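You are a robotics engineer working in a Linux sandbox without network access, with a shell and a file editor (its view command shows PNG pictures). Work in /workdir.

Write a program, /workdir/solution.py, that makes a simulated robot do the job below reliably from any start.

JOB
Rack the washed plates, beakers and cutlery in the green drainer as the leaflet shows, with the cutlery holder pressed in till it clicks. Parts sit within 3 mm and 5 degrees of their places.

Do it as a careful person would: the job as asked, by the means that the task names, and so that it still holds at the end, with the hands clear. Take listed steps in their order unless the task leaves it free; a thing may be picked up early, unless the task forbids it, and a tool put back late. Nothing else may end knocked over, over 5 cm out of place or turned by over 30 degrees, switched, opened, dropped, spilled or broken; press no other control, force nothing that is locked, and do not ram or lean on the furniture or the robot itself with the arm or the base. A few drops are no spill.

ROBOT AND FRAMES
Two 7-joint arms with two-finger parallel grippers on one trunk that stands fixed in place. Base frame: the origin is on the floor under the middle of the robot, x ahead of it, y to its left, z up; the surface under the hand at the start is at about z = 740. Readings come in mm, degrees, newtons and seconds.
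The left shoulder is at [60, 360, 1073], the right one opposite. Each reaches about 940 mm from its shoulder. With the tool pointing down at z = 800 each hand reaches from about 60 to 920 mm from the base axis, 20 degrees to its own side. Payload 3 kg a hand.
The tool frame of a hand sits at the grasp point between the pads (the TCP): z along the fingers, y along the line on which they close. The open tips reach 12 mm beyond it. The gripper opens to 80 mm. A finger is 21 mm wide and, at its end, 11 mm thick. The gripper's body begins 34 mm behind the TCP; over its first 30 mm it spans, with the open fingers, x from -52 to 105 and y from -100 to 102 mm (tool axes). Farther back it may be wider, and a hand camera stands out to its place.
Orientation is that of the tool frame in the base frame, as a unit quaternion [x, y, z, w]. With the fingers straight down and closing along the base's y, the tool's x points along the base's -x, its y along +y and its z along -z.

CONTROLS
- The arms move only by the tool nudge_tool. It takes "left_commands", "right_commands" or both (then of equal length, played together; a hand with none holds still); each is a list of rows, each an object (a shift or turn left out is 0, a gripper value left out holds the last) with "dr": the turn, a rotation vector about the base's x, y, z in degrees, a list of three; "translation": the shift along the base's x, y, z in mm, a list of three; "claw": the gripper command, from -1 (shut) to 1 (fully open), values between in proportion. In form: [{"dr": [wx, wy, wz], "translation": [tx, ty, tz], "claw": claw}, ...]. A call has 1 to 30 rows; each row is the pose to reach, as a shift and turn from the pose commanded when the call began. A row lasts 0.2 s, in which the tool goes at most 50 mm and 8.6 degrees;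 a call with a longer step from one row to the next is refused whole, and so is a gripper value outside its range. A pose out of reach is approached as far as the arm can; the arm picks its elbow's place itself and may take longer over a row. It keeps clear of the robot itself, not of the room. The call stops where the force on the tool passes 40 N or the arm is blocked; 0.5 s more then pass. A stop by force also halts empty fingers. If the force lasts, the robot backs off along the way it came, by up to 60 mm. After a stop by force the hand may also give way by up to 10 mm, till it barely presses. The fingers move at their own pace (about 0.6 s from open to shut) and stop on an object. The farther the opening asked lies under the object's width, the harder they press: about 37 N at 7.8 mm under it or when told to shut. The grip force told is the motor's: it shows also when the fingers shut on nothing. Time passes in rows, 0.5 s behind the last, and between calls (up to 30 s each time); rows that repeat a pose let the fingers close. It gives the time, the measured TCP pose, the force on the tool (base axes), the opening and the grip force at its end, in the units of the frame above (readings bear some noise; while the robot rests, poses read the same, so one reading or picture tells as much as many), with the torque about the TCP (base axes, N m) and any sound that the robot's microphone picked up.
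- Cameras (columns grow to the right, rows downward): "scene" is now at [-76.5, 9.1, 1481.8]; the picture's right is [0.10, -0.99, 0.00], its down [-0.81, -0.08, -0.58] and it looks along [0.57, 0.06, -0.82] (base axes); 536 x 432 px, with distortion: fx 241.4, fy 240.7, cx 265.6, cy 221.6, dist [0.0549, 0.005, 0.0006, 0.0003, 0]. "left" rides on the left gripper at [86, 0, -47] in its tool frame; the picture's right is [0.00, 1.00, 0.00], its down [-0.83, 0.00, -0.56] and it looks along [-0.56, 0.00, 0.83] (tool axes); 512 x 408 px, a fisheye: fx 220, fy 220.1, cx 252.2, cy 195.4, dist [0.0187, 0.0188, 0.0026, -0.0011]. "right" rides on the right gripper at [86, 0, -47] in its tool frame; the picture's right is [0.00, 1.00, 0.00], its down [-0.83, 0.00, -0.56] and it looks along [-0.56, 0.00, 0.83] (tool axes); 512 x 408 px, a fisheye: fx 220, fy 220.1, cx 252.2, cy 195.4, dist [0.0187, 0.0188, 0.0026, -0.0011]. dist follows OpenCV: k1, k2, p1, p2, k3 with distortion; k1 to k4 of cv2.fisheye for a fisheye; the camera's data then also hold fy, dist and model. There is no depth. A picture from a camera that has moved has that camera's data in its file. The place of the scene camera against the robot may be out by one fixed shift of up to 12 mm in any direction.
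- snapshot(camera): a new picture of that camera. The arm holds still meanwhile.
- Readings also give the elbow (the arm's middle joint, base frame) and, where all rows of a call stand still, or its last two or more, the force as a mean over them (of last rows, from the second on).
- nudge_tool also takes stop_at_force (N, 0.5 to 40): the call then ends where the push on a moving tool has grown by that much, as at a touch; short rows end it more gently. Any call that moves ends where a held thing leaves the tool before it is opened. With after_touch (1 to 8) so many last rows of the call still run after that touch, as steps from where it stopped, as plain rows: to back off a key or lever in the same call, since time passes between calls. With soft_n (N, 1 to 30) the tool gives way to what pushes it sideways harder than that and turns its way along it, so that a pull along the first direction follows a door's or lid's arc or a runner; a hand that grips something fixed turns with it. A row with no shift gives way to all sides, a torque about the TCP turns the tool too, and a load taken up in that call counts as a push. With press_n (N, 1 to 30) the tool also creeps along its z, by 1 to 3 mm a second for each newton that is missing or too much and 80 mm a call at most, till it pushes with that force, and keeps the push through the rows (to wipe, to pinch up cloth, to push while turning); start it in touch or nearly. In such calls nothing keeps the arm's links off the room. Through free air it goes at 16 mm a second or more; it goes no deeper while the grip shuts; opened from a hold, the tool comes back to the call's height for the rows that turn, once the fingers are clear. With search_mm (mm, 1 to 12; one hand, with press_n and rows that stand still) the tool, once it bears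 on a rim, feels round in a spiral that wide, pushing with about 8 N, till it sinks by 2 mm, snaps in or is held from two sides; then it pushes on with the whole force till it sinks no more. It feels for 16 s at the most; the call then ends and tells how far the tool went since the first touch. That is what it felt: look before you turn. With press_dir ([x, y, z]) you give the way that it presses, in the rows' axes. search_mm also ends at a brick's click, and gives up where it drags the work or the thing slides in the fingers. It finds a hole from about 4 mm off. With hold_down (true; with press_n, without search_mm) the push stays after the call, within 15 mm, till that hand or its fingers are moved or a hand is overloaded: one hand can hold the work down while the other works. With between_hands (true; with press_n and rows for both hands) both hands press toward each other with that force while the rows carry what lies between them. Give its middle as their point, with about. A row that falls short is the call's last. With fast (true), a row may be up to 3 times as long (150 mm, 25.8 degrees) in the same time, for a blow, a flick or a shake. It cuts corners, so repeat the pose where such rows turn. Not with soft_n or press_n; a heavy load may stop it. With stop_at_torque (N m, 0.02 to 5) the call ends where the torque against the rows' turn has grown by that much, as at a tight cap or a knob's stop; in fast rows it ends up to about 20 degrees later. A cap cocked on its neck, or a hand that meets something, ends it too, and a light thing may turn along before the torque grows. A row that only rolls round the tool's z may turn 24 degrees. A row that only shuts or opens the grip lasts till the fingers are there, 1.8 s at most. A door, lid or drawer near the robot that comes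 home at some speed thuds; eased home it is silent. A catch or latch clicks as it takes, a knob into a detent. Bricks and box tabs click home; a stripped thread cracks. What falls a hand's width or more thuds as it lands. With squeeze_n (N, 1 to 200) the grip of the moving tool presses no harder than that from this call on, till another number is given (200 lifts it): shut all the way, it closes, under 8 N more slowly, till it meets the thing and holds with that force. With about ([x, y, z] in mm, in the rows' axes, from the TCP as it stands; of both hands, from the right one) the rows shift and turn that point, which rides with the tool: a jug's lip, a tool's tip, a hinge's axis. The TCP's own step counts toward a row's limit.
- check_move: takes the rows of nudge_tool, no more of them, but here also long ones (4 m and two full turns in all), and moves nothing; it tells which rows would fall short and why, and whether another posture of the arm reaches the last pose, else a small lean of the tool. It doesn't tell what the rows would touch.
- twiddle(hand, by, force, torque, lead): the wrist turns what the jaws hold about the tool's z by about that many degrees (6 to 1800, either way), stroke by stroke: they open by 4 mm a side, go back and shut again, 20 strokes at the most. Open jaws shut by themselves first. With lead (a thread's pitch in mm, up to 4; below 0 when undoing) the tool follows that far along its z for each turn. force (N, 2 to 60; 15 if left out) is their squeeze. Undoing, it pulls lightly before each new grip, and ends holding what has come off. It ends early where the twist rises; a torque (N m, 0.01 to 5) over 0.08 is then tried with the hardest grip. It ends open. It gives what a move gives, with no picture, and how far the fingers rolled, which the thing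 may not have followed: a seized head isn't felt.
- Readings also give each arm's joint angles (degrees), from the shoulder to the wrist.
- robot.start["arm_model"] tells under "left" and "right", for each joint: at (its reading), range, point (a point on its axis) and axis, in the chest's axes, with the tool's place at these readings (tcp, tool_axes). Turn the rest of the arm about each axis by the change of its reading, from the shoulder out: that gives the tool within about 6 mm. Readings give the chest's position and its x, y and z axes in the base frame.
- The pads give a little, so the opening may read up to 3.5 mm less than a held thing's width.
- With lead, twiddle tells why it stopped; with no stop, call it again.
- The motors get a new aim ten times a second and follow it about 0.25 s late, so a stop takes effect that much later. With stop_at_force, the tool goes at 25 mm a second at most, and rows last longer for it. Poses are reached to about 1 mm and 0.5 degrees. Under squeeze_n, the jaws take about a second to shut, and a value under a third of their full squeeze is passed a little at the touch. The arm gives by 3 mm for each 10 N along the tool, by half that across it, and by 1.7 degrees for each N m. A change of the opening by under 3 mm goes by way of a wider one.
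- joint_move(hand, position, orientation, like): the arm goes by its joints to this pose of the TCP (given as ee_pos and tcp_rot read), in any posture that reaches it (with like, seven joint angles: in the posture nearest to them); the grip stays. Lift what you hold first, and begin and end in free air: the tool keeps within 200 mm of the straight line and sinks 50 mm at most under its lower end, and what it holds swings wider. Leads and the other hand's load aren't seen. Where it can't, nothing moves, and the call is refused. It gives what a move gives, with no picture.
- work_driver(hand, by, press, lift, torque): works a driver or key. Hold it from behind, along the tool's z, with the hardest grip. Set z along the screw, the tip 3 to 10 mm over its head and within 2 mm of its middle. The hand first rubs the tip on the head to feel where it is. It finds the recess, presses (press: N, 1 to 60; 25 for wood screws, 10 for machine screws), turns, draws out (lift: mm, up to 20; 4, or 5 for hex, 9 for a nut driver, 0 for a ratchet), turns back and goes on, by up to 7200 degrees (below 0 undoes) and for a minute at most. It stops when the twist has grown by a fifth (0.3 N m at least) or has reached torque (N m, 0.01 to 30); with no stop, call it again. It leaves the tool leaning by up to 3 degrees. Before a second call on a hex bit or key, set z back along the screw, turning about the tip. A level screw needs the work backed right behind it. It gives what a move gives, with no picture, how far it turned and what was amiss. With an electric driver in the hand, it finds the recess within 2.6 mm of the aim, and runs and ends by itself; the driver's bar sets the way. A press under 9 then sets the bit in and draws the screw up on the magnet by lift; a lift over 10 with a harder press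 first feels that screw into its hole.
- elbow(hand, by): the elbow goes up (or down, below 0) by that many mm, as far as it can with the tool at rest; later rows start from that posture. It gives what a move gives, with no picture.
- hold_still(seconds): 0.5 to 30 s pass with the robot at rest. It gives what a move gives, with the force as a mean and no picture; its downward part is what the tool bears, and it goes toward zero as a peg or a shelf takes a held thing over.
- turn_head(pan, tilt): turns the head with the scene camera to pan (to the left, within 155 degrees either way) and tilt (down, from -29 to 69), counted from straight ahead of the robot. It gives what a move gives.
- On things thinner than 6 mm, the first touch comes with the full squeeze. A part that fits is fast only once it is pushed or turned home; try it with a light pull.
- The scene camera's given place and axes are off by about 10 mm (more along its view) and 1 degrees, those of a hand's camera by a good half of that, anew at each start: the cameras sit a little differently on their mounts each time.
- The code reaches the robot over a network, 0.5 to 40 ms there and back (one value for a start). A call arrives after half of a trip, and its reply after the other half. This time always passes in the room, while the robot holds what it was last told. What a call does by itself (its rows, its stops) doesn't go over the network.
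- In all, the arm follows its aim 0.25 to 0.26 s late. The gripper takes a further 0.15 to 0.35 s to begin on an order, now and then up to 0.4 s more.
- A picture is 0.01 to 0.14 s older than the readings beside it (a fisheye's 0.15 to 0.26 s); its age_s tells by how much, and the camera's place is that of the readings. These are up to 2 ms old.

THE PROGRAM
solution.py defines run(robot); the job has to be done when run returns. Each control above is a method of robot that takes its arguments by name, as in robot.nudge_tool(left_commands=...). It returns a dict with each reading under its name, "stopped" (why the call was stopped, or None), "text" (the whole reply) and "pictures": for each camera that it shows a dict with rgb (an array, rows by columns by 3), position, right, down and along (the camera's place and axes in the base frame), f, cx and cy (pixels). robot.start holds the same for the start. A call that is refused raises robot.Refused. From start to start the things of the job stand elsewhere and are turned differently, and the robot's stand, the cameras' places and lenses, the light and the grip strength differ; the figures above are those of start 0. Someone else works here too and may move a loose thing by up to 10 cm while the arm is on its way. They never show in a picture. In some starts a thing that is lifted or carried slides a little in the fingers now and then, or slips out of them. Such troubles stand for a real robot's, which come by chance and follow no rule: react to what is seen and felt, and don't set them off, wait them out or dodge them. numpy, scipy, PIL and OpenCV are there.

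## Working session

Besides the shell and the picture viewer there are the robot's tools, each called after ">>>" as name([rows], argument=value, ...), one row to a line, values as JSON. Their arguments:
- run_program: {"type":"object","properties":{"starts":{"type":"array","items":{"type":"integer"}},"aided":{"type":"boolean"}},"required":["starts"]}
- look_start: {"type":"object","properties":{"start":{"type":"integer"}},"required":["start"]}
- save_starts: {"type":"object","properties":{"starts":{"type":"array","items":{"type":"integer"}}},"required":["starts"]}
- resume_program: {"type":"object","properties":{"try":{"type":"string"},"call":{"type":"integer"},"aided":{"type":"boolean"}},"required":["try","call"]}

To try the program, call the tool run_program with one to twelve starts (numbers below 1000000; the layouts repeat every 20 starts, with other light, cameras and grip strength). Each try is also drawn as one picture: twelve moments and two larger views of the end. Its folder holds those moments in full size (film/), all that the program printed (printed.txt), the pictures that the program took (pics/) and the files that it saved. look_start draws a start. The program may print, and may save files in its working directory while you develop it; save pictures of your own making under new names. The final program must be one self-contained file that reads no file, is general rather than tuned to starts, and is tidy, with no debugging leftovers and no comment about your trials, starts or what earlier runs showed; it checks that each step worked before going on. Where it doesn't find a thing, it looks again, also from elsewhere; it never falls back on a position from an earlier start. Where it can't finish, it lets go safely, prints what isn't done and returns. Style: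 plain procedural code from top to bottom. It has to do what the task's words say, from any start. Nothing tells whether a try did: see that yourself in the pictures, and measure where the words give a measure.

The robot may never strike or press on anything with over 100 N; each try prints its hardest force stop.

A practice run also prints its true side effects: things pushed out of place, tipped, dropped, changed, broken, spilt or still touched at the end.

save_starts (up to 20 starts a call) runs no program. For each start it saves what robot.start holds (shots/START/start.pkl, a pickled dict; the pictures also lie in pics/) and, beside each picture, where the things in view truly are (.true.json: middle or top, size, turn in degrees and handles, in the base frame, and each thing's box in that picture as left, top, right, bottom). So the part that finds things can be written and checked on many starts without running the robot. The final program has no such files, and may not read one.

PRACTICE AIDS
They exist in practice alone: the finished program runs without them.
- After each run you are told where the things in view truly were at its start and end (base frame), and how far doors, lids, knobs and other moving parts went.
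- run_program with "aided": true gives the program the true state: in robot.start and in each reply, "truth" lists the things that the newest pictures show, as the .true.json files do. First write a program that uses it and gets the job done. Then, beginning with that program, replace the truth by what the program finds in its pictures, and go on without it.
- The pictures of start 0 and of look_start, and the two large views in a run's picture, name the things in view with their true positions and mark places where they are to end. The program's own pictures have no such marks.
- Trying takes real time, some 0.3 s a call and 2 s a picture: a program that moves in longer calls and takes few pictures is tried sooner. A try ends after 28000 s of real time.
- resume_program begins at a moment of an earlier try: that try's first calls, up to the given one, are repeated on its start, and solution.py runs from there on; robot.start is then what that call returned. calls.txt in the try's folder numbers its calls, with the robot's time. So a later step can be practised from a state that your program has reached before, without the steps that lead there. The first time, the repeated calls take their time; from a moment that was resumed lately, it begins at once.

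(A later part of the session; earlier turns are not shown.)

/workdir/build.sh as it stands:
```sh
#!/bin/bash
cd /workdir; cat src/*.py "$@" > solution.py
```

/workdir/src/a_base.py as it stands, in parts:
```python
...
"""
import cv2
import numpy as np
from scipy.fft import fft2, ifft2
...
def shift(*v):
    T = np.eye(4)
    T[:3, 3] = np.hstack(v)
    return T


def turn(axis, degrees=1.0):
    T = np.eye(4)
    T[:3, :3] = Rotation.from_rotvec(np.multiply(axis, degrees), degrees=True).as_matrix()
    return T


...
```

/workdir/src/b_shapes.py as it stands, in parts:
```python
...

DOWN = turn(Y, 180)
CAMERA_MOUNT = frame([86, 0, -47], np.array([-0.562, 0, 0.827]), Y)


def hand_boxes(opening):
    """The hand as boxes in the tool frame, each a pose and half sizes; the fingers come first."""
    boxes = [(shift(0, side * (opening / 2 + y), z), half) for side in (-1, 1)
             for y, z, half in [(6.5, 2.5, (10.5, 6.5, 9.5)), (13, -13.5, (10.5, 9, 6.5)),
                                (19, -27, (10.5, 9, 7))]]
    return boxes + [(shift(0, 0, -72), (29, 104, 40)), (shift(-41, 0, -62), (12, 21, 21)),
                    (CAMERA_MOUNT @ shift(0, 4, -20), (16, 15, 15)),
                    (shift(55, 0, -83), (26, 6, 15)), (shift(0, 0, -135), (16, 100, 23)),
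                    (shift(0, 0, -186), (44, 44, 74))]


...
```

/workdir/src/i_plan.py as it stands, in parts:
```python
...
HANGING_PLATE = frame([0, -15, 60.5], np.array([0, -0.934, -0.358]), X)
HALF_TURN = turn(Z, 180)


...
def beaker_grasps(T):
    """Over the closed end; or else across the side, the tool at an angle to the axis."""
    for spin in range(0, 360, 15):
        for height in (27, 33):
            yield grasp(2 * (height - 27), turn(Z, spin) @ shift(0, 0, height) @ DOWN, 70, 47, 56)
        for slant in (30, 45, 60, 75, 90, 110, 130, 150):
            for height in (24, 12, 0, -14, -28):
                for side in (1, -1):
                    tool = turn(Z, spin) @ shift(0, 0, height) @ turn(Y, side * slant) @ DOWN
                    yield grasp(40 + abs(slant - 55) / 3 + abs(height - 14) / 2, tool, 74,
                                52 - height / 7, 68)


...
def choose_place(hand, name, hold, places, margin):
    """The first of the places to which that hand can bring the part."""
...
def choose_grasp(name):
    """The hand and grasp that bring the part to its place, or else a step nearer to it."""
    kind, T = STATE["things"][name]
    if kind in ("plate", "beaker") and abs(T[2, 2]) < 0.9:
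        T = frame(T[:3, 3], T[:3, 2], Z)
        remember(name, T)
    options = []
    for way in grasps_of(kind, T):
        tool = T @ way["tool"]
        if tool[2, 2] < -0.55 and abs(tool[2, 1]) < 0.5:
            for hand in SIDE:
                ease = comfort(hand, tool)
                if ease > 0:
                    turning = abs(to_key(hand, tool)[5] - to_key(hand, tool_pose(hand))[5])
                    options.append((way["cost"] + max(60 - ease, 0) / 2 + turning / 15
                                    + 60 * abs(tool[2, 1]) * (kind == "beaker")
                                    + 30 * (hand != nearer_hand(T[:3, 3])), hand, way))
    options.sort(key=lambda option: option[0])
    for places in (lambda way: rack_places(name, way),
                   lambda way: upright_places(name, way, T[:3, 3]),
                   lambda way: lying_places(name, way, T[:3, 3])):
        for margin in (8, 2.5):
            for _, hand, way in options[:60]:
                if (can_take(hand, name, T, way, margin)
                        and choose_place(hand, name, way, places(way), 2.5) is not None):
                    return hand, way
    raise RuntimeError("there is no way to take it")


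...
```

```bash
cd /workdir && cat src/j_skills.py dev/hook.py dev/plantest.py
```

```text
# ---------------------------------------------------------------- taking and placing

def take(name):
    """Finds the part, grips it and lifts it. Gives the hand."""
    kind = PARTS[name][0]
    first = find(name)
    hand, way = choose_grasp(name)
    T = STATE["things"][name][1]
    travel(hand, hover_pose(hand, T @ way["tool"]), way["opening"])
    seen, share = refit(name, T, [first, snap(hand)])
    if share < 0.35 or np.linalg.norm(middle_of(kind, seen) - middle_of(kind, T)) > 12:
        raise RuntimeError("it is no longer where it was")
    remember(name, seen)
    if kind in CUTLERY:
        seen = frame(seen[:3, 3], seen[:3, 2], T[:3, 0])
        way = min(grasps_of(kind, seen), key=lambda new: np.abs(new["tool"] - way["tool"]).sum())
    tool = seen @ way["tool"]
    if follow(hand, [backed(tool, 30)], stop_at_force=5):
        raise RuntimeError("the hand met something")
    settle(hand, backed(tool, 30))
    follow(hand, [backed(tool, -1.5 * way["pivots"])], step=6, stop_at_force=3)
    if np.linalg.norm(tool_pose(hand)[:3, 3] - tool[:3, 3]) > 4:
        raise RuntimeError("the hand met something")
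    hold = dict(way, name=name)
    if not way["pivots"]:
        hold["pose"] = inv(tool_pose(hand)) @ seen
    width = set_opening(hand, 0, squeeze_n=way["squeeze"])
    if abs(width - way["width"]) > 3 + way["width"] / 6:
        raise RuntimeError(f"the fingers closed to {width:.0f} mm")
    del STATE["things"][name]
    STATE["held"][hand] = hold
    inward = unit((seen[:3, 3] - tool[:3, 3]) * [1, 1, 0]) * way["pivots"]
    lift = [(0, 15), (10, 60), (35, 110), (45, 150)] if way["pivots"] else [(0, 15), (0, 70)]
    follow(hand, [shift(0, 0, lift[0][1]) @ tool]
           + [keep_out(hand, shift(side * inward + up * Z) @ tool) for side, up in lift[1:]], step=15)
    if way["pivots"]:
        set_opening(hand, 0, squeeze_n=200)
    check_grip(hand)
    return hand


def check_grip(hand):
    if reading(hand, "grip_width") < 0.8:
        STATE["held"][hand] = None
        raise RuntimeError("it slipped out of the fingers")


def measure_in_hand(hand):
    """Notes how the part really lies in the fingers."""
    check_grip(hand)
    hold, tool, view = STATE["held"][hand], tool_pose(hand), snap(hand)
    if PARTS[hold["name"]][0] in CUTLERY:
        return
    T, share = refit(hold["name"], tool @ hold["pose"], [view], resting=False)
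    T, share = refit(hold["name"], T, [view], resting=False)
    if share < 0.3:
        raise RuntimeError("it cannot be made out in the fingers")
    hold["pose"] = inv(tool) @ T


def destination(hand):
    """Where the held part goes next, and whether that is its place in the drainer."""
    hold = STATE["held"][hand]
    name, near = hold["name"], STATE["last seen"][hold["name"]]
    for racks, places in ((True, rack_places(name, hold)), (False, upright_places(name, hold, near)),
                          (False, lying_places(name, hold, near))):
        place = choose_place(hand, name, hold, places, 2)
        if place is not None:
            return place, racks
    raise RuntimeError("there is no way to put it down")


def press_home(hand):
    """Presses the holder into its socket till it clicks."""
    reply = call("nudge_tool", **{hand + "_commands": [{}] * 5}, press_n=25, search_mm=3)
    if "snap" not in reply["text"] and "click" not in reply["text"]:
        raise RuntimeError("it did not click")


def let_go(hand):
    """Opens the fingers and draws them away along their own direction."""
    hold, tool = STATE["held"][hand], tool_pose(hand)
    set_opening(hand, hold["release"])
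    STATE["held"][hand] = None
    remember(hold["name"], tool @ hold["pose"])
    follow(hand, [backed(tool, 20), hover_pose(hand, tool)], step=15, rest=2)


def put(hand):
    """Brings the held part to its destination and lets go. Tells whether that was the drainer."""
    hold = STATE["held"][hand]
    kind = PARTS[hold["name"]][0]
    for _ in range(3):
        place, racks = destination(hand)
        rise = {"plate": 165, "beaker": 95, "holder": 40}.get(kind, 90) if racks else 40
        above = keep_out(hand, shift(0, 0, rise) @ place @ inv(hold["pose"]))
        travel(hand, above)
        measure_in_hand(hand)
        place, racks = destination(hand)
        tool = place @ inv(hold["pose"])
        if np.linalg.norm(difference(above, shift(0, 0, rise) @ tool)) < 50:
            break
    else:
        raise RuntimeError("it keeps shifting in the fingers")
    entry = {"plate": 78, "beaker": 66, "holder": 20}.get(kind, 76) if racks else 15
    aside = STATE["drainer"][:3, 1] * 4 * (kind == "plate")
    follow(hand, [keep_out(hand, shift(aside + rise * Z) @ tool), shift(aside + entry * Z) @ tool],
           step=15)
    settle(hand, shift(aside + entry * Z) @ tool)
    way = [shift(aside + 52 * Z) @ tool, shift(38 * Z) @ tool] if kind == "plate" else []
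    beyond = 0 if racks and kind in CUTLERY else 5
    follow(hand, way + [shift(0, 0, -beyond) @ tool], step=5, stop_at_force=3)
    check_grip(hand)
    if tool_pose(hand)[2, 3] - tool[2, 3] > (12 if kind == "holder" or not racks else 5):
        raise RuntimeError("it does not go down")
    if racks and kind == "holder":
        press_home(hand)
    let_go(hand)
    return racks


def misfit(name, T):
    """How far a part is from its place, in mm and degrees."""
    kind, _, place = PARTS[name]
    place = STATE["drainer"] @ place
    if kind in ("plate", "beaker"):
        return np.linalg.norm(T[:3, 3] - place[:3, 3]), angle(T[:3, 2], place[:3, 2])
    turns = [np.linalg.norm(difference(T @ flip, place)[3:])
             for flip in (np.eye(4), HALF_TURN)[:1 + (kind == "holder")]]
    return np.linalg.norm(T[:3, 3] - place[:3, 3]), min(turns)


def sits_right(hand, name):
    view = snap(hand)
    if PARTS[name][0] in CUTLERY:
        remember(name, STATE["drainer"] @ PARTS[name][2])
        return True
    T, share = refit(name, STATE["things"][name][1], [view], resting=False)
    remember(name, T)
    off, askew = misfit(name, T)
    print("sits", name, round(off, 1), round(askew, 1), round(share, 2))
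    return off < 6 and askew < 6


def recover():
    """Draws the hands away from whatever they touch, after a step has gone wrong."""
    for hand in SIDE:
        tool = tool_pose(hand)
        if tool[2, 3] > STATE["drainer"][2, 3] + 260:
            continue
        if STATE["held"][hand]:
            follow(hand, [keep_out(hand, shift(0, 0, 80) @ tool)], step=15)
        else:
            set_opening(hand, max(reading(hand, "grip_width") + 6, 24))
            follow(hand, [backed(tool, 20), hover_pose(hand, tool)], step=15)


def rack(name):
    """Gets one part into its place. Tells whether it sits there."""
    for _ in range(7):
        try:
            hand = next((hand for hand in SIDE if STATE["held"][hand]), None) or take(name)
            if put(hand) and sits_right(hand, name):
                STATE["racked"].add(name)
                return True
        except RuntimeError as trouble:
            print(f"{name}: {trouble}")
            recover()
    return False


def survey():
    """Finds the drainer, the leaflet and, roughly, the parts."""
    scene, views = find_drainer()
    find_leaflet(views)
    D = STATE["drainer"]
    for name, (kind, colour, _) in PARTS.items():
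        if colour:
            seen = [place for place in sightings(scene, colour) if all(
                np.linalg.norm(place - other) > 30 for other in STATE["last seen"].values())]
            if seen:
                STATE["last seen"][name] = seen[0]
    for name in ("ladle", "far spoon", "near spoon"):
        T = recognise(name, views[0], apply(D, [-60, -290, 0]))
        if T is not None:
            remember(name, T)


def run(robot):
    STATE.update(robot=robot, readings=dict(robot.start), drainer=shift(450, 0, 750), things={},
                 gains={}, racked=set(), held={hand: None for hand in SIDE},
                 mounts={hand: CAMERA_MOUNT for hand in SIDE})
    STATE["last seen"] = {}
    survey()
    for name in PARTS:
        if not rack(name):
            break
    for hand in SIDE:
        park(hand)


# ---- dev hook
import pickle, sys, time as _time
VIEWS = []; TRUTH = {}; LOG = []
_call, _snap, _run, _rack, _mih, _cg, _letgo, _survey = call, snap, run, rack, measure_in_hand, choose_grasp, let_go, survey
np.set_printoptions(precision=1, suppress=True, linewidth=170)
TN={'plate':'small plate','beaker':'beaker','holder':'cutlery holder','spoon':'rice spoon','ladle':'small ladle'}
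def truth_of(kind, p):
    t=[t for t in TRUTH.get('now') or [] if t['name']==TN[kind]]
    return min(t,key=lambda t:np.linalg.norm(t['centre']-p)) if t else None
def call(control, **a):
    r = _call(control, **a)
    if r.get('truth') is not None: TRUTH['now'] = r['truth']
    known=('stops so far','clock','left_','right_','chest','head','left joints allow','right joints allow','taken')
    for l in r['text'].split('\n'):
        if l.strip() and not l.startswith(known) and 'as much as was asked' not in l: print('   >>', len(LOG)+1, control, l[:150])
    f = sys._getframe(1); names=[]
    while f and f.f_code.co_name != 'run': names.append(f.f_code.co_name); f = f.f_back
    R = STATE['readings']
    LOG.append(dict(control=control, where='<'.join(names), tag=TRUTH.get('tag'), held={h: v and dict(v) for h, v in STATE['held'].items()}, truth=TRUTH.get('now'), rd={k: v for k, v in R.items() if k not in ('pictures', 'truth', 'arm_model')}))
    return r
def snap(camera):
    v = _snap(camera)
    f = sys._getframe(1); tag = f.f_code.co_name + '<' + f.f_back.f_code.co_name
    VIEWS.append(dict(v, tag=TRUTH.get('tag', '') + ' ' + tag, call=len(LOG), truth=TRUTH.get('now'), mounts=dict(STATE['mounts']), drainer=STATE['drainer'], gains=dict(STATE['gains']), things=dict(STATE['things']), held={h: v and dict(v) for h, v in STATE['held'].items()}, clock=STATE['readings']['clock'], state=pickle.dumps({k: v for k, v in STATE.items() if k not in ('robot', 'readings')})))
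    return v
def survey():
    _survey(); D = STATE['drainer']
    print('drainer', D[:3, 3], round(bearing(D[:3, 0]), 2), [difference(CAMERA_MOUNT, STATE['mounts'][h])[:3] for h in SIDE], 'leaflet', STATE['things']['leaflet'][1][:2, 3])
def rack(name):
    TRUTH['tag'] = name; print(f"== {name} call {len(LOG)} t {STATE['readings']['clock']:.0f}")
    pickle.dump({k: v for k, v in STATE.items() if k not in ('robot', 'readings')}, open(f'state_{len(LOG)}.pkl', 'wb'))
    return _rack(name)
def choose_grasp(name):
    t0 = _time.time(); hand, way = _cg(name); kind, T = STATE['things'][name]; tool = T @ way['tool']
    print(f"   grasp {hand} at {middle_of(kind, T)} tilt {angle(T[:3, 2], Z):.0f}/{bearing(T[:3, 2]):.0f} tool {to_key(hand, tool)[3:]} cost {way['cost']:.0f} comfort {comfort(hand, tool):.0f} {_time.time() - t0:.1f}s")
    return hand, way
def measure_in_hand(hand):
    hold = STATE['held'][hand]; old = hold['pose']; kind = PARTS[hold['name']][0]; _mih(hand); T = tool_pose(hand) @ hold['pose']; t = truth_of(kind, middle_of(kind, T))
    print(f"   hand: shift {hold['pose'][:3, 3] - old[:3, 3]} turn {angle(old[:3, 2], hold['pose'][:3, 2]):.1f} w {reading(hand, 'grip_width')}", t and f"err {middle_of(kind, T) - t['centre']} tilt {angle(T[:3, 2], Z):.1f}/{t['tilt']}" or '')
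def run(robot):
    t0 = _time.time()
    try: _run(robot)
    finally:
        pickle.dump(VIEWS, open('views.pkl', 'wb')); pickle.dump(LOG, open('log.pkl', 'wb')); print('real', round(_time.time() - t0))
exec(open('/workdir/dev/off.py').read())
rng=np.random.default_rng(int(sys.argv[2]) if len(sys.argv)>2 else 0)
for s in eval(sys.argv[1]):
    g=world(s); left={k:g(n) for k,n in TN.items()}
    for name,(kind,_,_) in PARTS.items():
        t=left[kind].pop(0)
        if kind in CUTLERY: T=shift(t['centre'][:2],750+CUTLERY[kind][3])@turn(X,90)@shift(0,0,-CUTLERY[kind][0]/2)
        elif kind=='holder': T=shift(t['centre'])@turn(Z,t['yaw']+90 if t['tilt']<45 else rng.uniform(0,360))@turn(X,t['tilt'])
        else: T=shift(t['centre'])@turn(Z,rng.uniform(0,360) if t['tilt']!=53 else 90)@turn(X,t['tilt'])
        if kind=='holder' and t['tilt']>45: T=shift(0,0,sinkage(kind,T)[0])@T
        remember(name,T)
    out=[]
    for name,(kind,_,place) in PARTS.items():
        for k in range(4):
            t0=time.time()
            try: hand,way=choose_grasp(name)
            except RuntimeError as e: out.append(f'{name}:FAIL({time.time()-t0:.0f}s)'); break
            T=STATE['things'].pop(name)[1]; STATE['held'][hand]=dict(way,name=name); P,racks=destination(hand); STATE['held'][hand]=None
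            out.append(f"{kind[0]}{hand[0].upper()}{way['cost']:.0f}/{comfort(hand,T@way['tool']):.0f}/{comfort(hand,P@inv(way['pose'])):.0f}"+('' if racks else '>')+(f'({time.time()-t0:.0f}s)' if time.time()-t0>1.5 else '')+(f"d{P[2,3]-776:.0f}" if racks and kind in CUTLERY else ''))
            remember(name,P)
            if racks: break
        remember(name,STATE['drainer']@place)
    print(s,' '.join(out),flush=True)
```

```bash
cd /workdir && cat src/e_drainer.py src/f_parts.py src/g_cutlery.py dev/off.py dev/sv.py
```

```text
# ---------------------------------------------------------------- drainer and leaflet

def spot_drainer(view, middle):
    """The drainer's rough pose from the green patch of its size, or None."""
    height = STATE["drainer"][2, 3]
    green, points = top_view(view, colour_mask(view, "green"), np.r_[middle, height + 36], 1000, 4)
    green = cv2.morphologyEx(np.uint8(green > 0.5), cv2.MORPH_CLOSE, np.ones((4, 4), np.uint8))
    green = cv2.morphologyEx(green, cv2.MORPH_OPEN, np.ones((9, 9), np.uint8))
    for contour in cv2.findContours(green, cv2.RETR_EXTERNAL, cv2.CHAIN_APPROX_NONE)[0]:
        outline = points[contour[:, 0, 1], contour[:, 0, 0], :2].astype(np.float32)
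        centre, sides, yaw = cv2.minAreaRect(outline)
        if abs(min(sides) - 245) < 45 and abs(max(sides) - 335) < 45:
            yaw = (yaw + 90 * (sides[0] > sides[1]) + 90) % 180 - 90
            return shift(centre, height) @ turn(Z, yaw)
    return None


def drainer_edges(view, reach):
    """Pairs points on the drainer's rim and ridges with the pixels that show them.

    Gives points in the drainer's frame, pixels, normals in the picture and which are on the rim.
    With a wide reach only the outline of the filled green patch is used.
    """
    D, rgb = STATE["drainer"], view["rgb"].astype(float)
    eye = apply(inv(D), camera_pose(view)[:3, 3])
    corners = np.array([(1, -1, 1), (1, 1, 1), (-1, 1, 1), (-1, -1, 1)]) * [118.3, 163.3, 36.3]
    sides = list(zip(corners, np.roll(corners, -1, axis=0)))
    rim = np.vstack([np.linspace(a, b, 26)[1:-1] for a, b in sides])
    along = np.repeat([unit(b - a) for a, b in sides], 24, axis=0)
    facing = (unit(rim - eye) * np.cross(along, Z)).sum(1) > 0.15
    rim, along = rim[facing], along[facing]
    rim = rim + 0.9 * unit(np.cross(rim - eye, along))
    if reach > 5:
        green = cv2.morphologyEx(np.uint8(colour_mask(view, "green")), cv2.MORPH_CLOSE,
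                                 np.ones((7, 7), np.uint8))
        patches = cv2.findContours(green, cv2.RETR_EXTERNAL, cv2.CHAIN_APPROX_NONE)[0]
        filled = cv2.drawContours(0 * green, sorted(patches, key=cv2.contourArea)[-1:], -1, 100, -1)
        searches = [(rim, along, filled, step_down, 5)]
    else:
        ridges = [(y, 87.3) for y in DIVIDERS] + [(SOCKET_ROW + y, 29) for y in (-19.6, 18.8)]
        tops = np.vstack([line([-50, y, z], [50, y, z], 10) for y, z in ridges])
        tops = tops[np.abs(unit(tops - eye)[:, 1]) < 0.6]
        searches = [(rim, along, rgb[..., 1] - rgb[..., 0], step_down, 5),
                    (tops, X + 0 * tops, rgb[..., 1], ridge, 2)]
    found = []
    for points, tangents, image, strength, least in searches:
        pixels, normals = project_edges(view, apply(D, points), tangents @ D[:3, :3].T)
        pixels, scores = find_edges(view, image, pixels, normals, reach, strength)
        keep = scores > least
        found.append((points[keep], pixels[keep], normals[keep],
                      np.full(keep.sum(), strength is step_down)))
    return [np.concatenate(column) for column in zip(*found)]


def calibrate(views):
    """Fits the drainer's pose and the hand cameras' mounts to the drainer's edges.

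    Tells whether most of the edges in every view then lie where they should.
    """
    start, x = STATE["drainer"], np.zeros(18)
    spread = np.r_[30, 30, 0.5, 10, np.tile([10, 10, 10, 1, 1, 1, 0.3], 2)]

    def adopt(x):
        own = dict(zip(SIDE, x[4:].reshape(2, 7)))
        STATE["mounts"] = {hand: moved(CAMERA_MOUNT, v[:6]) for hand, v in own.items()}
        STATE["drainer"] = moved(start, np.r_[x[:3], 0, 0, x[3]])
        return [((project(view, apply(STATE["drainer"], points)) - pixels) * normals).sum(1)
                + on_rim * own[view["camera"]][6]
                for view, (points, pixels, normals, on_rim) in zip(views, pairs)]

    for reach, scale in ((40, 4), (20, 2), (8, 1), (3, 0.5), (3, 0.4), (3, 0.4)):
        pairs = [drainer_edges(view, reach) for view in views]
        x = least_squares(lambda x: np.concatenate(adopt(x) + [scale * x / spread]), x,
                          loss="cauchy", f_scale=scale, x_scale=spread, max_nfev=15).x
        errors = adopt(x)
    return all((np.abs(e) < 0.7).sum() > max(30, 0.6 * len(e)) for e in errors)


def spot_leaflet(views):
    """The leaflet's pose, from where its white foot meets the bluish table, and a score to 1."""
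    D, table = STATE["drainer"], 0
    for view in views:
        red, _, blue = (view["rgb"] * STATE["gains"].get(view["camera"], 1)).transpose(2, 0, 1)
        tint = np.clip((blue - red) / (blue + red + 20) / 0.07, 0, 1)
        seen, grid = top_view(view, tint, apply(D, [250, 50, -BOARD_THICKNESS]), 900, 2.5)
        table = np.maximum(table, seen)
    table *= np.abs(apply(inv(D), grid)[..., 0] - 270) < 110
    strips = [(-2, -208, 208, 1), (9, -208, 208, -1), (9, -240, -214, 0.3), (9, 214, 240, 0.3)]
    points = [line([x, a, 0], [x, b, 0], 2.5) for x, a, b, _ in strips]
    weights = np.concatenate([np.full(len(p), s[3] / len(p)) for p, s in zip(points, strips)])
    score, T = best_matches(table, grid, np.vstack(points), weights, np.arange(-15, 15.1, 1))[0]
    return T, score / 1.6


def find_drainer():
    """Finds the drainer, and calibrates both hand cameras on it."""
    for hand in SIDE:
        park(hand)
    scene = snap("scene")
    rough = spot_drainer(scene, [500, 0])
    places = [[480, y, 780] for y in (0, -200, 200)]
    if rough is not None:
        places.insert(0, rough[:3, 3] + 30 * Z)
    for place in places:
        first = look("right", np.array(place), 0, 85, 290)
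        D = spot_drainer(first, place[:2])
        if D is None:
            continue
        STATE["drainer"], views = D, [first]
        STATE["things"]["drainer"] = ("drainer", D)
        for hand in ("right", "left"):
            for heading, dip in ((60, 80), (0, 62), (-100, 62)):
                views.append(look(hand, D[:3, 3] + 25 * Z, heading * SIDE[hand], dip, 270))
        if calibrate(views):
            STATE["things"]["drainer"] = ("drainer", STATE["drainer"])
            for view in (scene, views[0], views[4]):
                balance_white(view)
            return scene, views
        STATE["mounts"] = {hand: CAMERA_MOUNT for hand in SIDE}
    raise RuntimeError("the drainer was not found")


def find_leaflet(views):
    """Notes the leaflet as a thing to keep clear of."""
    T, score = spot_leaflet(views)
    for y in (0, 200):
        if score < 0.5:
            views = views + [look("left", apply(STATE["drainer"], [230, y, 0]), 0, 55, 380)]
            T, score = spot_leaflet(views)
    STATE["things"]["leaflet"] = ("leaflet", T)

# ---------------------------------------------------------------- seeing coloured parts

def patches(view, colour):
    """The contours of the patches of a colour."""
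    mask = cv2.morphologyEx(np.uint8(colour_mask(view, colour)), cv2.MORPH_CLOSE,
                            np.ones((3, 3), np.uint8))
    contours = cv2.findContours(mask, cv2.RETR_EXTERNAL, cv2.CHAIN_APPROX_NONE)[0]
    return [contour[:, 0] for contour in contours if len(contour) > 16]


def sightings(view, colour):
    """Places on the table where a patch of the colour is big enough for a part; biggest first."""
    found = []
    for contour in patches(view, colour):
        flat = on_level(view, contour, STATE["drainer"][2, 3] + 25)
        moments = cv2.moments(flat[:, :2].astype(np.float32))
        if 1000 < moments["m00"] < 50000:
            place = np.r_[moments["m10"], moments["m01"], 0] / moments["m00"] + flat[0, 2] * Z
            local = apply(inv(STATE["drainer"]), place)
            if -300 < local[0] < 450 and -680 < local[1] < 750:
                found.append((moments["m00"], place))
    return [place for _, place in sorted(found, key=lambda item: -item[0])]


def outline(view, colour, middle, radius):
    """The eye, and rays and outward normals along the edge of the colour near a place."""
    eye = camera_pose(view)[:3, 3]
    points, normals = [np.zeros((0, 2))], [np.zeros((0, 2))]
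    close = [c for c in patches(view, colour)
             if np.linalg.norm(np.cross(rays(view, c), middle - eye), axis=1).min() < radius]
    for contour in close:
        if cv2.contourArea(contour) > 0.12 * max(map(cv2.contourArea, close)):
            along = gaussian_filter1d(contour.astype(float), 2.5, axis=0, order=1, mode="wrap")
            points.append(contour)
            normals.append(unit(along)[:, ::-1] * [-1, 1])
    points, normals = np.vstack(points), np.vstack(normals)
    keep = np.flatnonzero(np.linalg.norm(np.cross(rays(view, points), middle - eye), axis=1) < radius)
    keep = keep[::len(keep) // 200 + 1]
    pixels, scores = find_edges(view, view["rgb"], points[keep] + 0.5 * normals[keep],
                                normals[keep], 2, colour_step)
    pixels, normals = pixels[scores > 2], normals[keep][scores > 2]
    d = rays(view, pixels)
    edge = np.cross(d, rays(view, pixels + normals[:, ::-1] * [1, -1]))
    outward = unit(edge * np.sign((edge * (rays(view, pixels + normals) - d)).sum(1))[:, None])
    return eye, d, outward


def silhouette_gaps(kind, T, eye, d):
    """How far each ray passes outside the part, with the normal and the point it passes."""
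    sight = frame(eye, T[:3, 3] - eye, [0.36, 0.48, 0.8])
    seen = d @ sight[:3, :3]
    seen = seen[:, :2] / np.maximum(seen[:, 2:], 0.05)
    options = []
    for piece in HULLS[kind]:
        points = apply(inv(sight) @ T, piece)
        flat = points[:, :2] / np.maximum(points[:, 2:], 5)
        ends = cv2.convexHull(flat.astype(np.float32), returnPoints=False)[:, 0]
        ends = np.column_stack([ends, np.roll(ends, -1)])
        start, run = flat[ends[:, 0]], flat[ends[:, 1]] - flat[ends[:, 0]]
        out = unit(run)[:, ::-1] * [1, -1]
        k = (seen @ out.T - (start * out).sum(1)).argmax(1)
        share = np.clip(((seen - start[k]) * run[k]).sum(1) / ((run[k] ** 2).sum(1) + 1e-12), 0, 1)
        contact = points[ends[k, 0]] + (points[ends[k, 1]] - points[ends[k, 0]]) * share[:, None]
        normal = unit(np.column_stack([out[k], -(start[k] * out[k]).sum(1)])) @ sight[:3, :3].T
        gap = (normal * d).sum(1) * np.linalg.norm(contact, axis=1)
        options.append(np.column_stack([gap, normal, apply(sight, contact)]))
    options = np.array(options)
    best = options[options[..., 0].argmin(0), np.arange(len(d))]
    return best[:, 0], best[:, 1:4], best[:, 4:]


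def improve(T, gaps, normals, points, weights, stiffness):
    """The pose after the small move that best closes gaps along the normals at points of it."""
    J = np.column_stack([normals, np.cross(points - T[:3, 3], normals) * np.pi / 180])
    return moved(T, np.linalg.solve(J.T @ (J * weights[:, None]) + stiffness * np.eye(6),
                                    J.T @ (gaps * weights)))


def sinkage(kind, T):
    """How far the part's lowest point lies under the board or table, and that point."""
    points = apply(T, SHAPES[kind])
    depths = ground(points) - points[:, 2]
    return depths.max(), points[depths.argmax()]


def fit_shape(kind, T, outlines, resting, scales=(12, 8, 5, 3, 2, 1, 1, 0.7, 0.7)):
    """Moves the part till its silhouettes lie on the outlines.

    Gives its pose and, for each outline, the share of it that fits.
    """
    if min(len(d) for _, d, _ in outlines) < 15:
        return T, np.zeros(len(outlines))
    outward = np.vstack([normals for _, _, normals in outlines])
    for scale in scales:
        terms = [silhouette_gaps(kind, T, eye, d) for eye, d, _ in outlines]
        gaps, normals, points = map(np.concatenate, zip(*terms))
        weights = ((normals * outward).sum(1) > 0.6) / (1 + (gaps / scale) ** 2) ** 1.5
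        if resting:
            depth, lowest = sinkage(kind, T)
            gaps, normals, points = np.r_[gaps, depth], np.r_[normals, [Z]], np.r_[points, [lowest]]
            weights = np.r_[weights, 8 / (1 + (depth / (3 * scale)) ** 2)]
        T = improve(T, gaps, normals, points, weights, 0.05)
    return T, np.array([np.mean(np.exp(-0.5 * (silhouette_gaps(kind, T, eye, d)[0] / 1.2) ** 2))
                        for eye, d, _ in outlines])


def outlines_of(name, views, middle, slack):
    kind, colour, _ = PARTS[name]
    radius = np.linalg.norm(SHAPES[kind], axis=1).max() + slack
    return [outline(view, colour, middle, radius) for view in views]


def guesses(kind, place):
    """The ways in which a part may rest at a place."""
    tilts = {"plate": {0: 360, 180: 360, 35: 90, 80: 60}, "holder": {0: 30, 90: 30},
             "beaker": {0: 360, 180: 360, 50: 60, 94: 45}}[kind]
    poses = [shift(place) @ turn(Z, yaw) @ turn(X, tilt) for tilt, spacing in tilts.items()
             for yaw in range(0, 180 if (kind, tilt) == ("holder", 0) else 360, spacing)]
    return [shift(0, 0, sinkage(kind, T)[0]) @ T for T in poses]


def fit_part(name, views, place):
    """The best pose of a coloured part near a place, and how well the worst view bears it out."""
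    kind = PARTS[name][0]
    outlines = outlines_of(name, views, place, 25)
    sparse = [(eye, d[::3], outward[::3]) for eye, d, outward in outlines]
    fits = [fit_shape(kind, T, sparse, True) for T in guesses(kind, place)]
    fits = sorted(fits, key=lambda fit: min(abs(sinkage(kind, fit[0])[0]), 20) / 100 - fit[1].mean())
    T, shares = fit_shape(kind, fits[0][0], outlines_of(name, views, fits[0][0][:3, 3], 8), True)
    return T, shares.min()

# ---------------------------------------------------------------- seeing cutlery

def cutlery_edges(kind):
    """Points along a piece's outline, and its direction there."""
    points = cutlery_outline(*CUTLERY[kind][:3])
    return points, unit(np.roll(points, -1, axis=0) - np.roll(points, 1, axis=0))


def brightness(view):
    return np.log(view["rgb"].mean(2) + 20.0)


def spot_cutlery(view, kind, middle, size, avoid):
    """Level poses at which a piece's outline fits the view's edges, best first, with scores."""
    middle = np.r_[middle[:2], STATE["drainer"][2, 3] + CUTLERY[kind][3]]
    image, grid = top_view(view, brightness(view), middle, size, 1.5)
    along_x, along_y = np.gradient(cv2.GaussianBlur(image, (0, 0), 0.8))
    edges = (along_x + 1j * along_y) ** 2
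    edges /= np.abs(edges) + 0.03 ** 2
    colourful = top_view(view, colour_mask(view, "green") | colour_mask(view, "teal"),
                         middle, size, 1.5)[0]
    edges *= (cv2.dilate(colourful, np.ones((5, 5))) < 0.5) & (image > 0)
    edges *= cv2.erode(np.uint8(image > 0), np.ones((9, 9), np.uint8))
    for points in avoid:
        cells = np.round((points[:, 1::-1] - grid[0, 0, 1::-1]) / 1.5).astype(np.int32)
        edges *= cv2.polylines(np.ones(image.shape), [cells], True, 0, 7)
    flat = turn(X, 90) @ shift(0, 0, -CUTLERY[kind][0] / 2)
    points, tangents = cutlery_edges(kind)
    tangents = tangents @ flat[:3, :3].T
    weights = -(tangents[:, 0] + 1j * tangents[:, 1]) ** 2 / len(points)
    matches = best_matches(edges, grid, apply(flat, points), weights, range(0, 360, 2), True)
    return [(score, T @ flat) for score, T in matches]


def either_step(profiles):
    return np.abs(step_down(profiles))


def fit_cutlery(kind, T, views, reaches=(5, 4, 3, 2, 2, 2)):
    """Moves a piece till its outline lies on edges; gives its pose and the worst view's share."""
    points, tangents = cutlery_edges(kind)
    for reach in reaches:
        terms, shares = [], []
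        for view in views:
            placed, along = apply(T, points), tangents @ T[:3, :3].T
            pixels, across = project_edges(view, placed, along)
            found, scores = find_edges(view, brightness(view), pixels, across, reach, either_step)
            normals = unit(np.cross(rays(view, found), along))
            gaps = (normals * (camera_pose(view)[:3, 3] - placed)).sum(1)
            weights = scores ** 2 / (scores ** 2 + 0.03 ** 2) / (1 + (2.5 * gaps / reach) ** 2)
            terms.append((gaps, normals, placed, weights))
            shares.append(weights.sum() / max(in_sight(view, pixels).sum(), 30))
        T = improve(T, *map(np.concatenate, zip(*terms)), 0.3)
    return T, min(shares)
"""offline access to the program"""
import glob, pickle, json, sys, time
exec(''.join(open(f).read() for f in sorted(glob.glob('/workdir/src/*.py'))))
np.set_printoptions(precision=2,suppress=True,linewidth=170)
def reset(D=(455,25,750)):
    STATE.clear(); STATE.update(readings={'chest position':[0,0,1073]},mounts={h:CAMERA_MOUNT for h in SIDE},gains={},drainer=shift(D),things={},held={h:None for h in SIDE})
def old(run):
    out=[]
    for s in pickle.load(open(f'/workdir/runs/{run}/shots.pkl','rb')):
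        s['camera']=h=s['cam']
        if h in SIDE:
            T=shift(s['rd'][h+'_ee_pos']); T[:3,:3]=Rotation.from_quat(s['rd'][h+'_tcp_rot']).as_matrix(); s['tool']=T; s['opening']=s['rd'][h+'_grip_width']
        out.append(s)
    return out
def save(im,name='s'): cv2.imwrite(f'/workdir/dev/v/{name}.png',np.ascontiguousarray(im[:,:,::-1]))
def tile(ims, cols):
    ims=list(ims)
    while len(ims)%cols: ims.append(np.zeros_like(ims[0]))
    return np.vstack([np.hstack(ims[i:i+cols]) for i in range(0,len(ims),cols)])
reset()
def views(run):
    V=pickle.load(open(glob.glob(f'/workdir/runs/{run}*/views.pkl')[0],'rb'))
    return V
def restore(v):
    STATE.update(mounts=dict(v['mounts']),drainer=v['drainer'],gains=dict(v['gains']),things=dict(v['things']),held=dict(v['held']))
def label(im,t,sc=1):
    im=cv2.resize(im,(int(512*sc),int(408*sc)),interpolation=cv2.INTER_CUBIC if sc>1 else cv2.INTER_AREA); cv2.putText(im,t,(4,14),0,.45,(255,255,0),1); return im
def setup(run):
    V=views(run); reset(); STATE['drainer']=spot_drainer(V[1],V[1]['tool'][:2,3]); ok=calibrate(V[1:8]); balance_white(V[1]); balance_white(V[5]); balance_white(V[0])
    print(run,ok,STATE['drainer'][:3,3],round(bearing(STATE['drainer'][:3,0]),2),[difference(CAMERA_MOUNT,STATE['mounts'][h]).round(1) for h in SIDE]); return V
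def draw(v,kind,T,im=None,sc=1,col=(255,0,0)):
    im=cv2.resize(v['rgb'],None,fx=sc,fy=sc,interpolation=cv2.INTER_CUBIC) if im is None else im
    for P in HULLS[kind] if kind not in CUTLERY else []:
        px=(project(v,apply(T,P))+.5)*sc-.5; cv2.polylines(im,[np.int32(cv2.convexHull(np.float32(px))*16)],True,col,1,cv2.LINE_AA,4)
    if kind in CUTLERY:
        px=(project(v,apply(T,cutlery_outline(*CUTLERY[kind][:3])))+.5)*sc-.5; cv2.polylines(im,[np.int32(px*16)],True,col,1,cv2.LINE_AA,4)
    return im
TN={'plate':'small plate','beaker':'beaker','holder':'cutlery holder','spoon':'rice spoon','ladle':'small ladle'}
def tr(v,kind,p):
    t=[t for t in v['truth'] if t['name']==TN[kind]]
    return min(t,key=lambda t:np.linalg.norm(t['centre']-p)) if t else dict(centre=np.zeros(3),tilt=0,yaw=0)
def world(s):
    """STATE from the truth of layout s (orientation of tilted things guessed)"""
    T={}
    for c in ('scene','left','right'):
        for t in json.load(open(f'/workdir/shots/{s}/pics/000_{c}.true.json'))['things']: T[(t['name'],tuple(t['centre']))]=t
    g=lambda n:[t for t in T.values() if t['name']==n]
    reset(g('dish drainer')[0]['centre'][:2]+[750]); STATE.update(racked=set()); STATE['last seen']={}
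    for h in SIDE:
        P=rest_pose(h); STATE['readings'][h+'_ee_pos']=P[:3,3]; STATE['readings'][h+'_tcp_rot']=Rotation.from_matrix(P[:3,:3]).as_quat()
    STATE['things']['drainer']=('drainer',STATE['drainer']); L=g('drainer leaflet')[0]
    STATE['things']['leaflet']=('leaflet',shift(L['centre'][:2],740)@turn(Z,L['yaw']+90)@shift(-96.5,0,0))
    return g
exec(open('/workdir/dev/off.py').read())
V=views(sys.argv[1])
if sys.argv[2]=='list':
    for i,v in enumerate(V): print(i,v['camera'],round(v['clock']),v['tag'])
else:
    idx=eval('np.r_['+sys.argv[2]+']')
    save(tile([label(V[i]['rgb'],f"{i} {V[i]['tag']}",float(sys.argv[3])) for i in idx],int(sys.argv[4])))
```

View /workdir/start0/pics/000_scene.png

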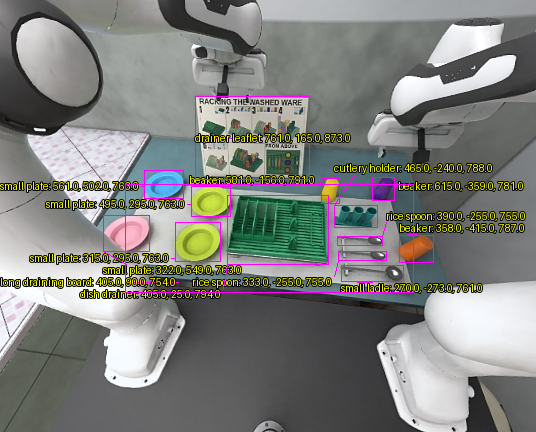

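```bash
cd /workdir && python - <<'E'
import re
p='src/b_shapes.py'; s=open(p).read()
old=s[s.index('    boxes = [(shift(0, side * (opening / 2 + y), z), half)'):s.index('    return boxes + [(shift(0, 0, -72)')]
new='''    finger = [(shift(0, 6, 2.5), (10.5, 6, 9.5)), (shift(0, 12, -8) @ turn(X, 25), (10.5, 6, 16)),
              (shift(0, 19, -27), (10.5, 9, 7))]
    boxes = [(side @ shift(0, opening / 2, 0) @ T, half) for T, half in finger
             for side in (np.eye(4), HALF_TURN)]
'''
s=s.replace(old,new).replace('DOWN = turn(Y, 180)\n','DOWN, HALF_TURN = turn(Y, 180), turn(Z, 180)\n')
s=s.replace('def hand_boxes','@cache\ndef hand_boxes')
open(p,'w').write(s)
p='src/a_base.py'; s=open(p).read()
s=s.replace('import cv2\n','from functools import cache\n\nimport cv2\n'); open(p,'w').write(s)
p='src/i_plan.py'; s=open(p).read()
s=s.replace('HALF_TURN = turn(Z, 180)\n','').replace('DOWN, 70, 47, 56)','DOWN, 70, 47, 54)').replace('places(way), 2.5)','places(way), 1.5)')
open(p,'w').write(s)
p='src/j_skills.py'; s=open(p).read()
s=s.replace('choose_place(hand, name, hold, places, 2)','choose_place(hand, name, hold, places, 1)')
open(p,'w').write(s)
E
time timeout 550 python dev/plantest.py "range(20)"
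```

```text
0 pL0/51/147 pL0/62/152 pL0/50/157 pL12/60/160 bR0/25/88(2s) bR0/82/74 bR0/87/63(2s) hR0/51/62 sR0/82/172d7 sR0/63/177d7 lR0/10/169d4
1 pL0/25/153 pL0/100/159 pL0/70/165 pL0/46/172 bR0/105/111 bR0/73/93 bR0/65/79(2s) hR0/53/81 sR0/89/134d7 sR0/85/171d7 lR0/83/163d4
2 pL0/17/141 pL0/73/146 pL0/61/152 pL12/68/157 bR48/193/106 bR0/98/92 bR0/88/79(2s) hR0/71/78 sR0/80/134d7 sR0/78/161d7 lR0/55/154d4
3 pL0/8/141 pL0/74/146 pL0/58/152 pL0/21/157 bR0/70/107 bR0/103/92 bR0/122/79(2s) hR0/64/78 sR0/80/134d7 sR0/78/161d7 lR0/55/154d4
4 pL0/25/149 pL0/84/154 pL0/65/160 pL12/64/166 bR0/49/98 bR0/28/83 bR0/102/70 hR0/85/71 sR0/85/168d7 sR0/82/174d7 lR0/46/166d4
5 pL0/45/166 pL0/63/167 pL0/58/163 pL0/51/160 bR73/57/63>(4s) bR57/76/102>(6s) bR0/121/84 bR0/58/69(2s) bR0/103/57 hR0/64/61 sR0/95/192d7 sR0/90/197d7 lR0/51/189d4
6 pL0/9/141 pL0/85/146 pL0/59/152 pL12/75/157 bR52/73/198 bR47/84/71>(6s) bR47/63/130(4s) bR0/118/79 hR0/71/78 sR0/80/134d7 sR0/78/161d7 lR0/55/154d4
7 pL0/30/171 pL0/92/178 pL0/67/166 pL12/56/141 bR0/107/96 bR0/120/79 bR0/76/65(2s) hR0/48/71 sR0/101/187d7 sR0/94/194d7 lR0/89/187d4
8 pL0/48/94 pL0/76/110 pL0/59/128 pL0/49/147 bR0/74/106(2s) bR0/99/93(2s) bR0/45/82(2s) hR0/74/77 sR0/73/126d7 sR0/73/151d7 lR0/39/144d4
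9 pL0/54/161 pL0/83/168 pL0/66/175 pL12/60/175 bR0/88/103 bR0/117/86 bR0/121/71 hR0/80/75 sR0/95/164d7 sR0/89/183d7 lR0/83/175d4
10 pL0/19/118 pL0/70/137 pL0/48/149 pL0/53/154 bR0/51/96(2s) bR0/104/83 bR0/98/72(2s) hR0/69/69 sR0/78/159d7 sR0/76/164d7 lR0/20/157d4
11 pL0/52/153 pL0/75/159 pL0/80/165 pL12/60/172 bR0/120/111 bR0/78/93 bR0/41/79(2s) hR0/102/81 sR0/89/134d7 sR0/85/171d7 lR0/83/163d4
12 pL0/23/144 pL0/111/150 pL0/63/156 pL12/65/162 bR0/111/120 bR0/59/102 bR0/85/87(2s) hR0/76/88 sR0/84/101d7 sR0/80/158d7 lR0/80/140d4
13 pL0/23/144 pL0/97/150 pL0/65/156 pL0/43/162 bR0/109/120 bR0/78/102(2s) bR0/117/87(2s) hR41/130/136> hR0/40/88 sR0/84/101d7 sR0/80/158d7 lR0/80/140d4
14 pL0/27/141 pL0/90/146 pL0/58/152 pL0/29/157 bR0/85/107(2s) bR0/96/92 bR0/113/79(2s) hR0/64/78 sR0/80/134d7 sR0/78/161d7 lR0/55/154d4
15 pL0/37/149 pL0/80/154 pL0/60/160 pL12/63/166 bR0/102/98(2s) bR0/74/83(2s) bR0/64/70 hR0/82/71 sR0/85/168d7 sR0/82/174d7 lR0/46/166d4
16 pL0/32/171 pL0/90/178 pL0/64/166 pL12/67/141 bR0/117/96 bR0/71/79 bR0/115/65 hR0/83/71 sR0/101/187d7 sR0/94/194d7 lR0/89/187d4
17 pL0/22/153 pL0/70/159 pL0/62/165 pL12/65/172 bR0/19/111(2s) bR0/94/93 bR57/100/68>(4s) bR0/100/79 hR41/131/141> hR0/48/81 sR0/89/134d7 sR0/85/171d7 lR0/83/163d4
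18 pL0/8/141 pL0/63/146 pL0/65/152 pL0/53/157 bR0/74/107 bR0/109/92 bR57/63/66>(6s) bR0/113/79 hR0/73/78 sR0/80/134d7 sR0/78/161d7 lR0/55/154d4
19 pL0/34/147 pL0/66/152 pL0/57/157 pL12/56/160 bR0/44/88 bR52/136/57>(3s) bR57/54/161>(6s) bR0/93/74 bR0/116/63(2s) hR0/47/62 sR0/82/172d7 sR0/63/177d7 lR0/10/169d4
real	2m38.380s
user	2m37.081s
sys	0m1.293s
```

```bash
cd /workdir && ./build.sh dev/hook.py && python -c "import solution"
```

```text
(no output)
```

>>> run_program(starts=[0], aided=true)

```text
start 0: the program crashed; ended at 0 s after 0 calls; force stops 0; side effects: none; picture: runs/016_start0/film.png
truly, at the start (base frame, mm): small plate middle [315.0, 295.0, 763.0], turned -90.0 degrees; small plate middle [561.0, 502.0, 763.0], turned 109.0 degrees; small plate middle [495.0, 295.0, 763.0], turned -90.0 degrees; small plate middle [322.0, 549.0, 763.0], turned -2.0 degrees; beaker middle [358.0, -415.0, 787.0], turned 136.0 degrees; beaker middle [615.0, -359.0, 781.0], turned 126.0 degrees; beaker middle [581.0, -156.0, 791.0], turned 21.0 degrees; rice spoon middle [390.0, -255.0, 755.0], turned 27.0 degrees; rice spoon middle [333.0, -255.0, 755.0], turned 27.0 degrees; small ladle middle [270.0, -273.0, 761.0], turned 101.0 degrees; cutlery holder middle [465.0, -240.0, 788.0], turned -179.0 degrees; drainer leaflet middle [761.0, 165.0, 873.0], turned -86.0 degrees; dish drainer middle [405.0, 25.0, 794.0], turned -90.0 degrees; long draining board middle [405.0, 90.0, 754.0], turned -90.0 degrees
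truly, at the end (base frame, mm): small plate middle [315.0, 295.0, 763.0], turned -90.0 degrees; small plate middle [561.0, 502.0, 763.0], turned 109.0 degrees; small plate middle [495.0, 295.0, 763.0], turned -90.0 degrees; small plate middle [322.0, 549.0, 763.0], turned -2.0 degrees; beaker middle [358.0, -415.0, 787.0], turned 136.0 degrees; beaker middle [615.0, -359.0, 781.0], turned 126.0 degrees; beaker middle [581.0, -156.0, 791.0], turned 21.0 degrees; rice spoon middle [390.0, -255.0, 755.0], turned 27.0 degrees; rice spoon middle [333.0, -255.0, 755.0], turned 27.0 degrees; small ladle middle [270.0, -273.0, 761.0], turned 101.0 degrees; cutlery holder middle [465.0, -240.0, 788.0], turned -179.0 degrees; drainer leaflet middle [761.0, 165.0, 873.0], turned -86.0 degrees; dish drainer middle [405.0, 25.0, 794.0], turned -90.0 degrees; long draining board middle [405.0, 90.0, 754.0], turned -90.0 degrees
real 0
Traceback (most recent call last):
  File "solution.py", line 1466, in run
    try: _run(robot)
         ~~~~^^^^^^^
  File "solution.py", line 1417, in run
    survey()
    ~~~~~~^^
  File "solution.py", line 1451, in survey
    _survey(); D = STATE['drainer']
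    ~~~~~~~^^
  File "solution.py", line 1397, in survey
    scene, views = find_drainer()
                   ~~~~~~~~~~~~^^
  File "solution.py", line 704, in find_drainer
    park(hand)
    ~~~~^^^^^^
  File "solution.py", line 406, in park
    travel(hand, rest_pose(hand))
    ~~~~~~^^^^^^^^^^^^^^^^^^^^^^^
  File "solution.py", line 385, in travel
    needed = np.array([T[2, 3] for T in across]) + np.maximum(25 - headroom(hand, across), 0)
                                                                   ~~~~~~~~^^^^^^^^^^^^^^
  File "solution.py", line 372, in headroom
    points = obstacles()
  File "solution.py", line 214, in obstacles
    return np.vstack([apply(T, SHAPES[kind]) for name, (kind, T) in STATE["things"].items()
           ~~~~~~~~~^^^^^^^^^^^^^^^^^^^^^^^^^^^^^^^^^^^^^^^^^^^^^^^^^^^^^^^^^^^^^^^^^^^^^^^
ValueError: need at least one array to concatenate
```

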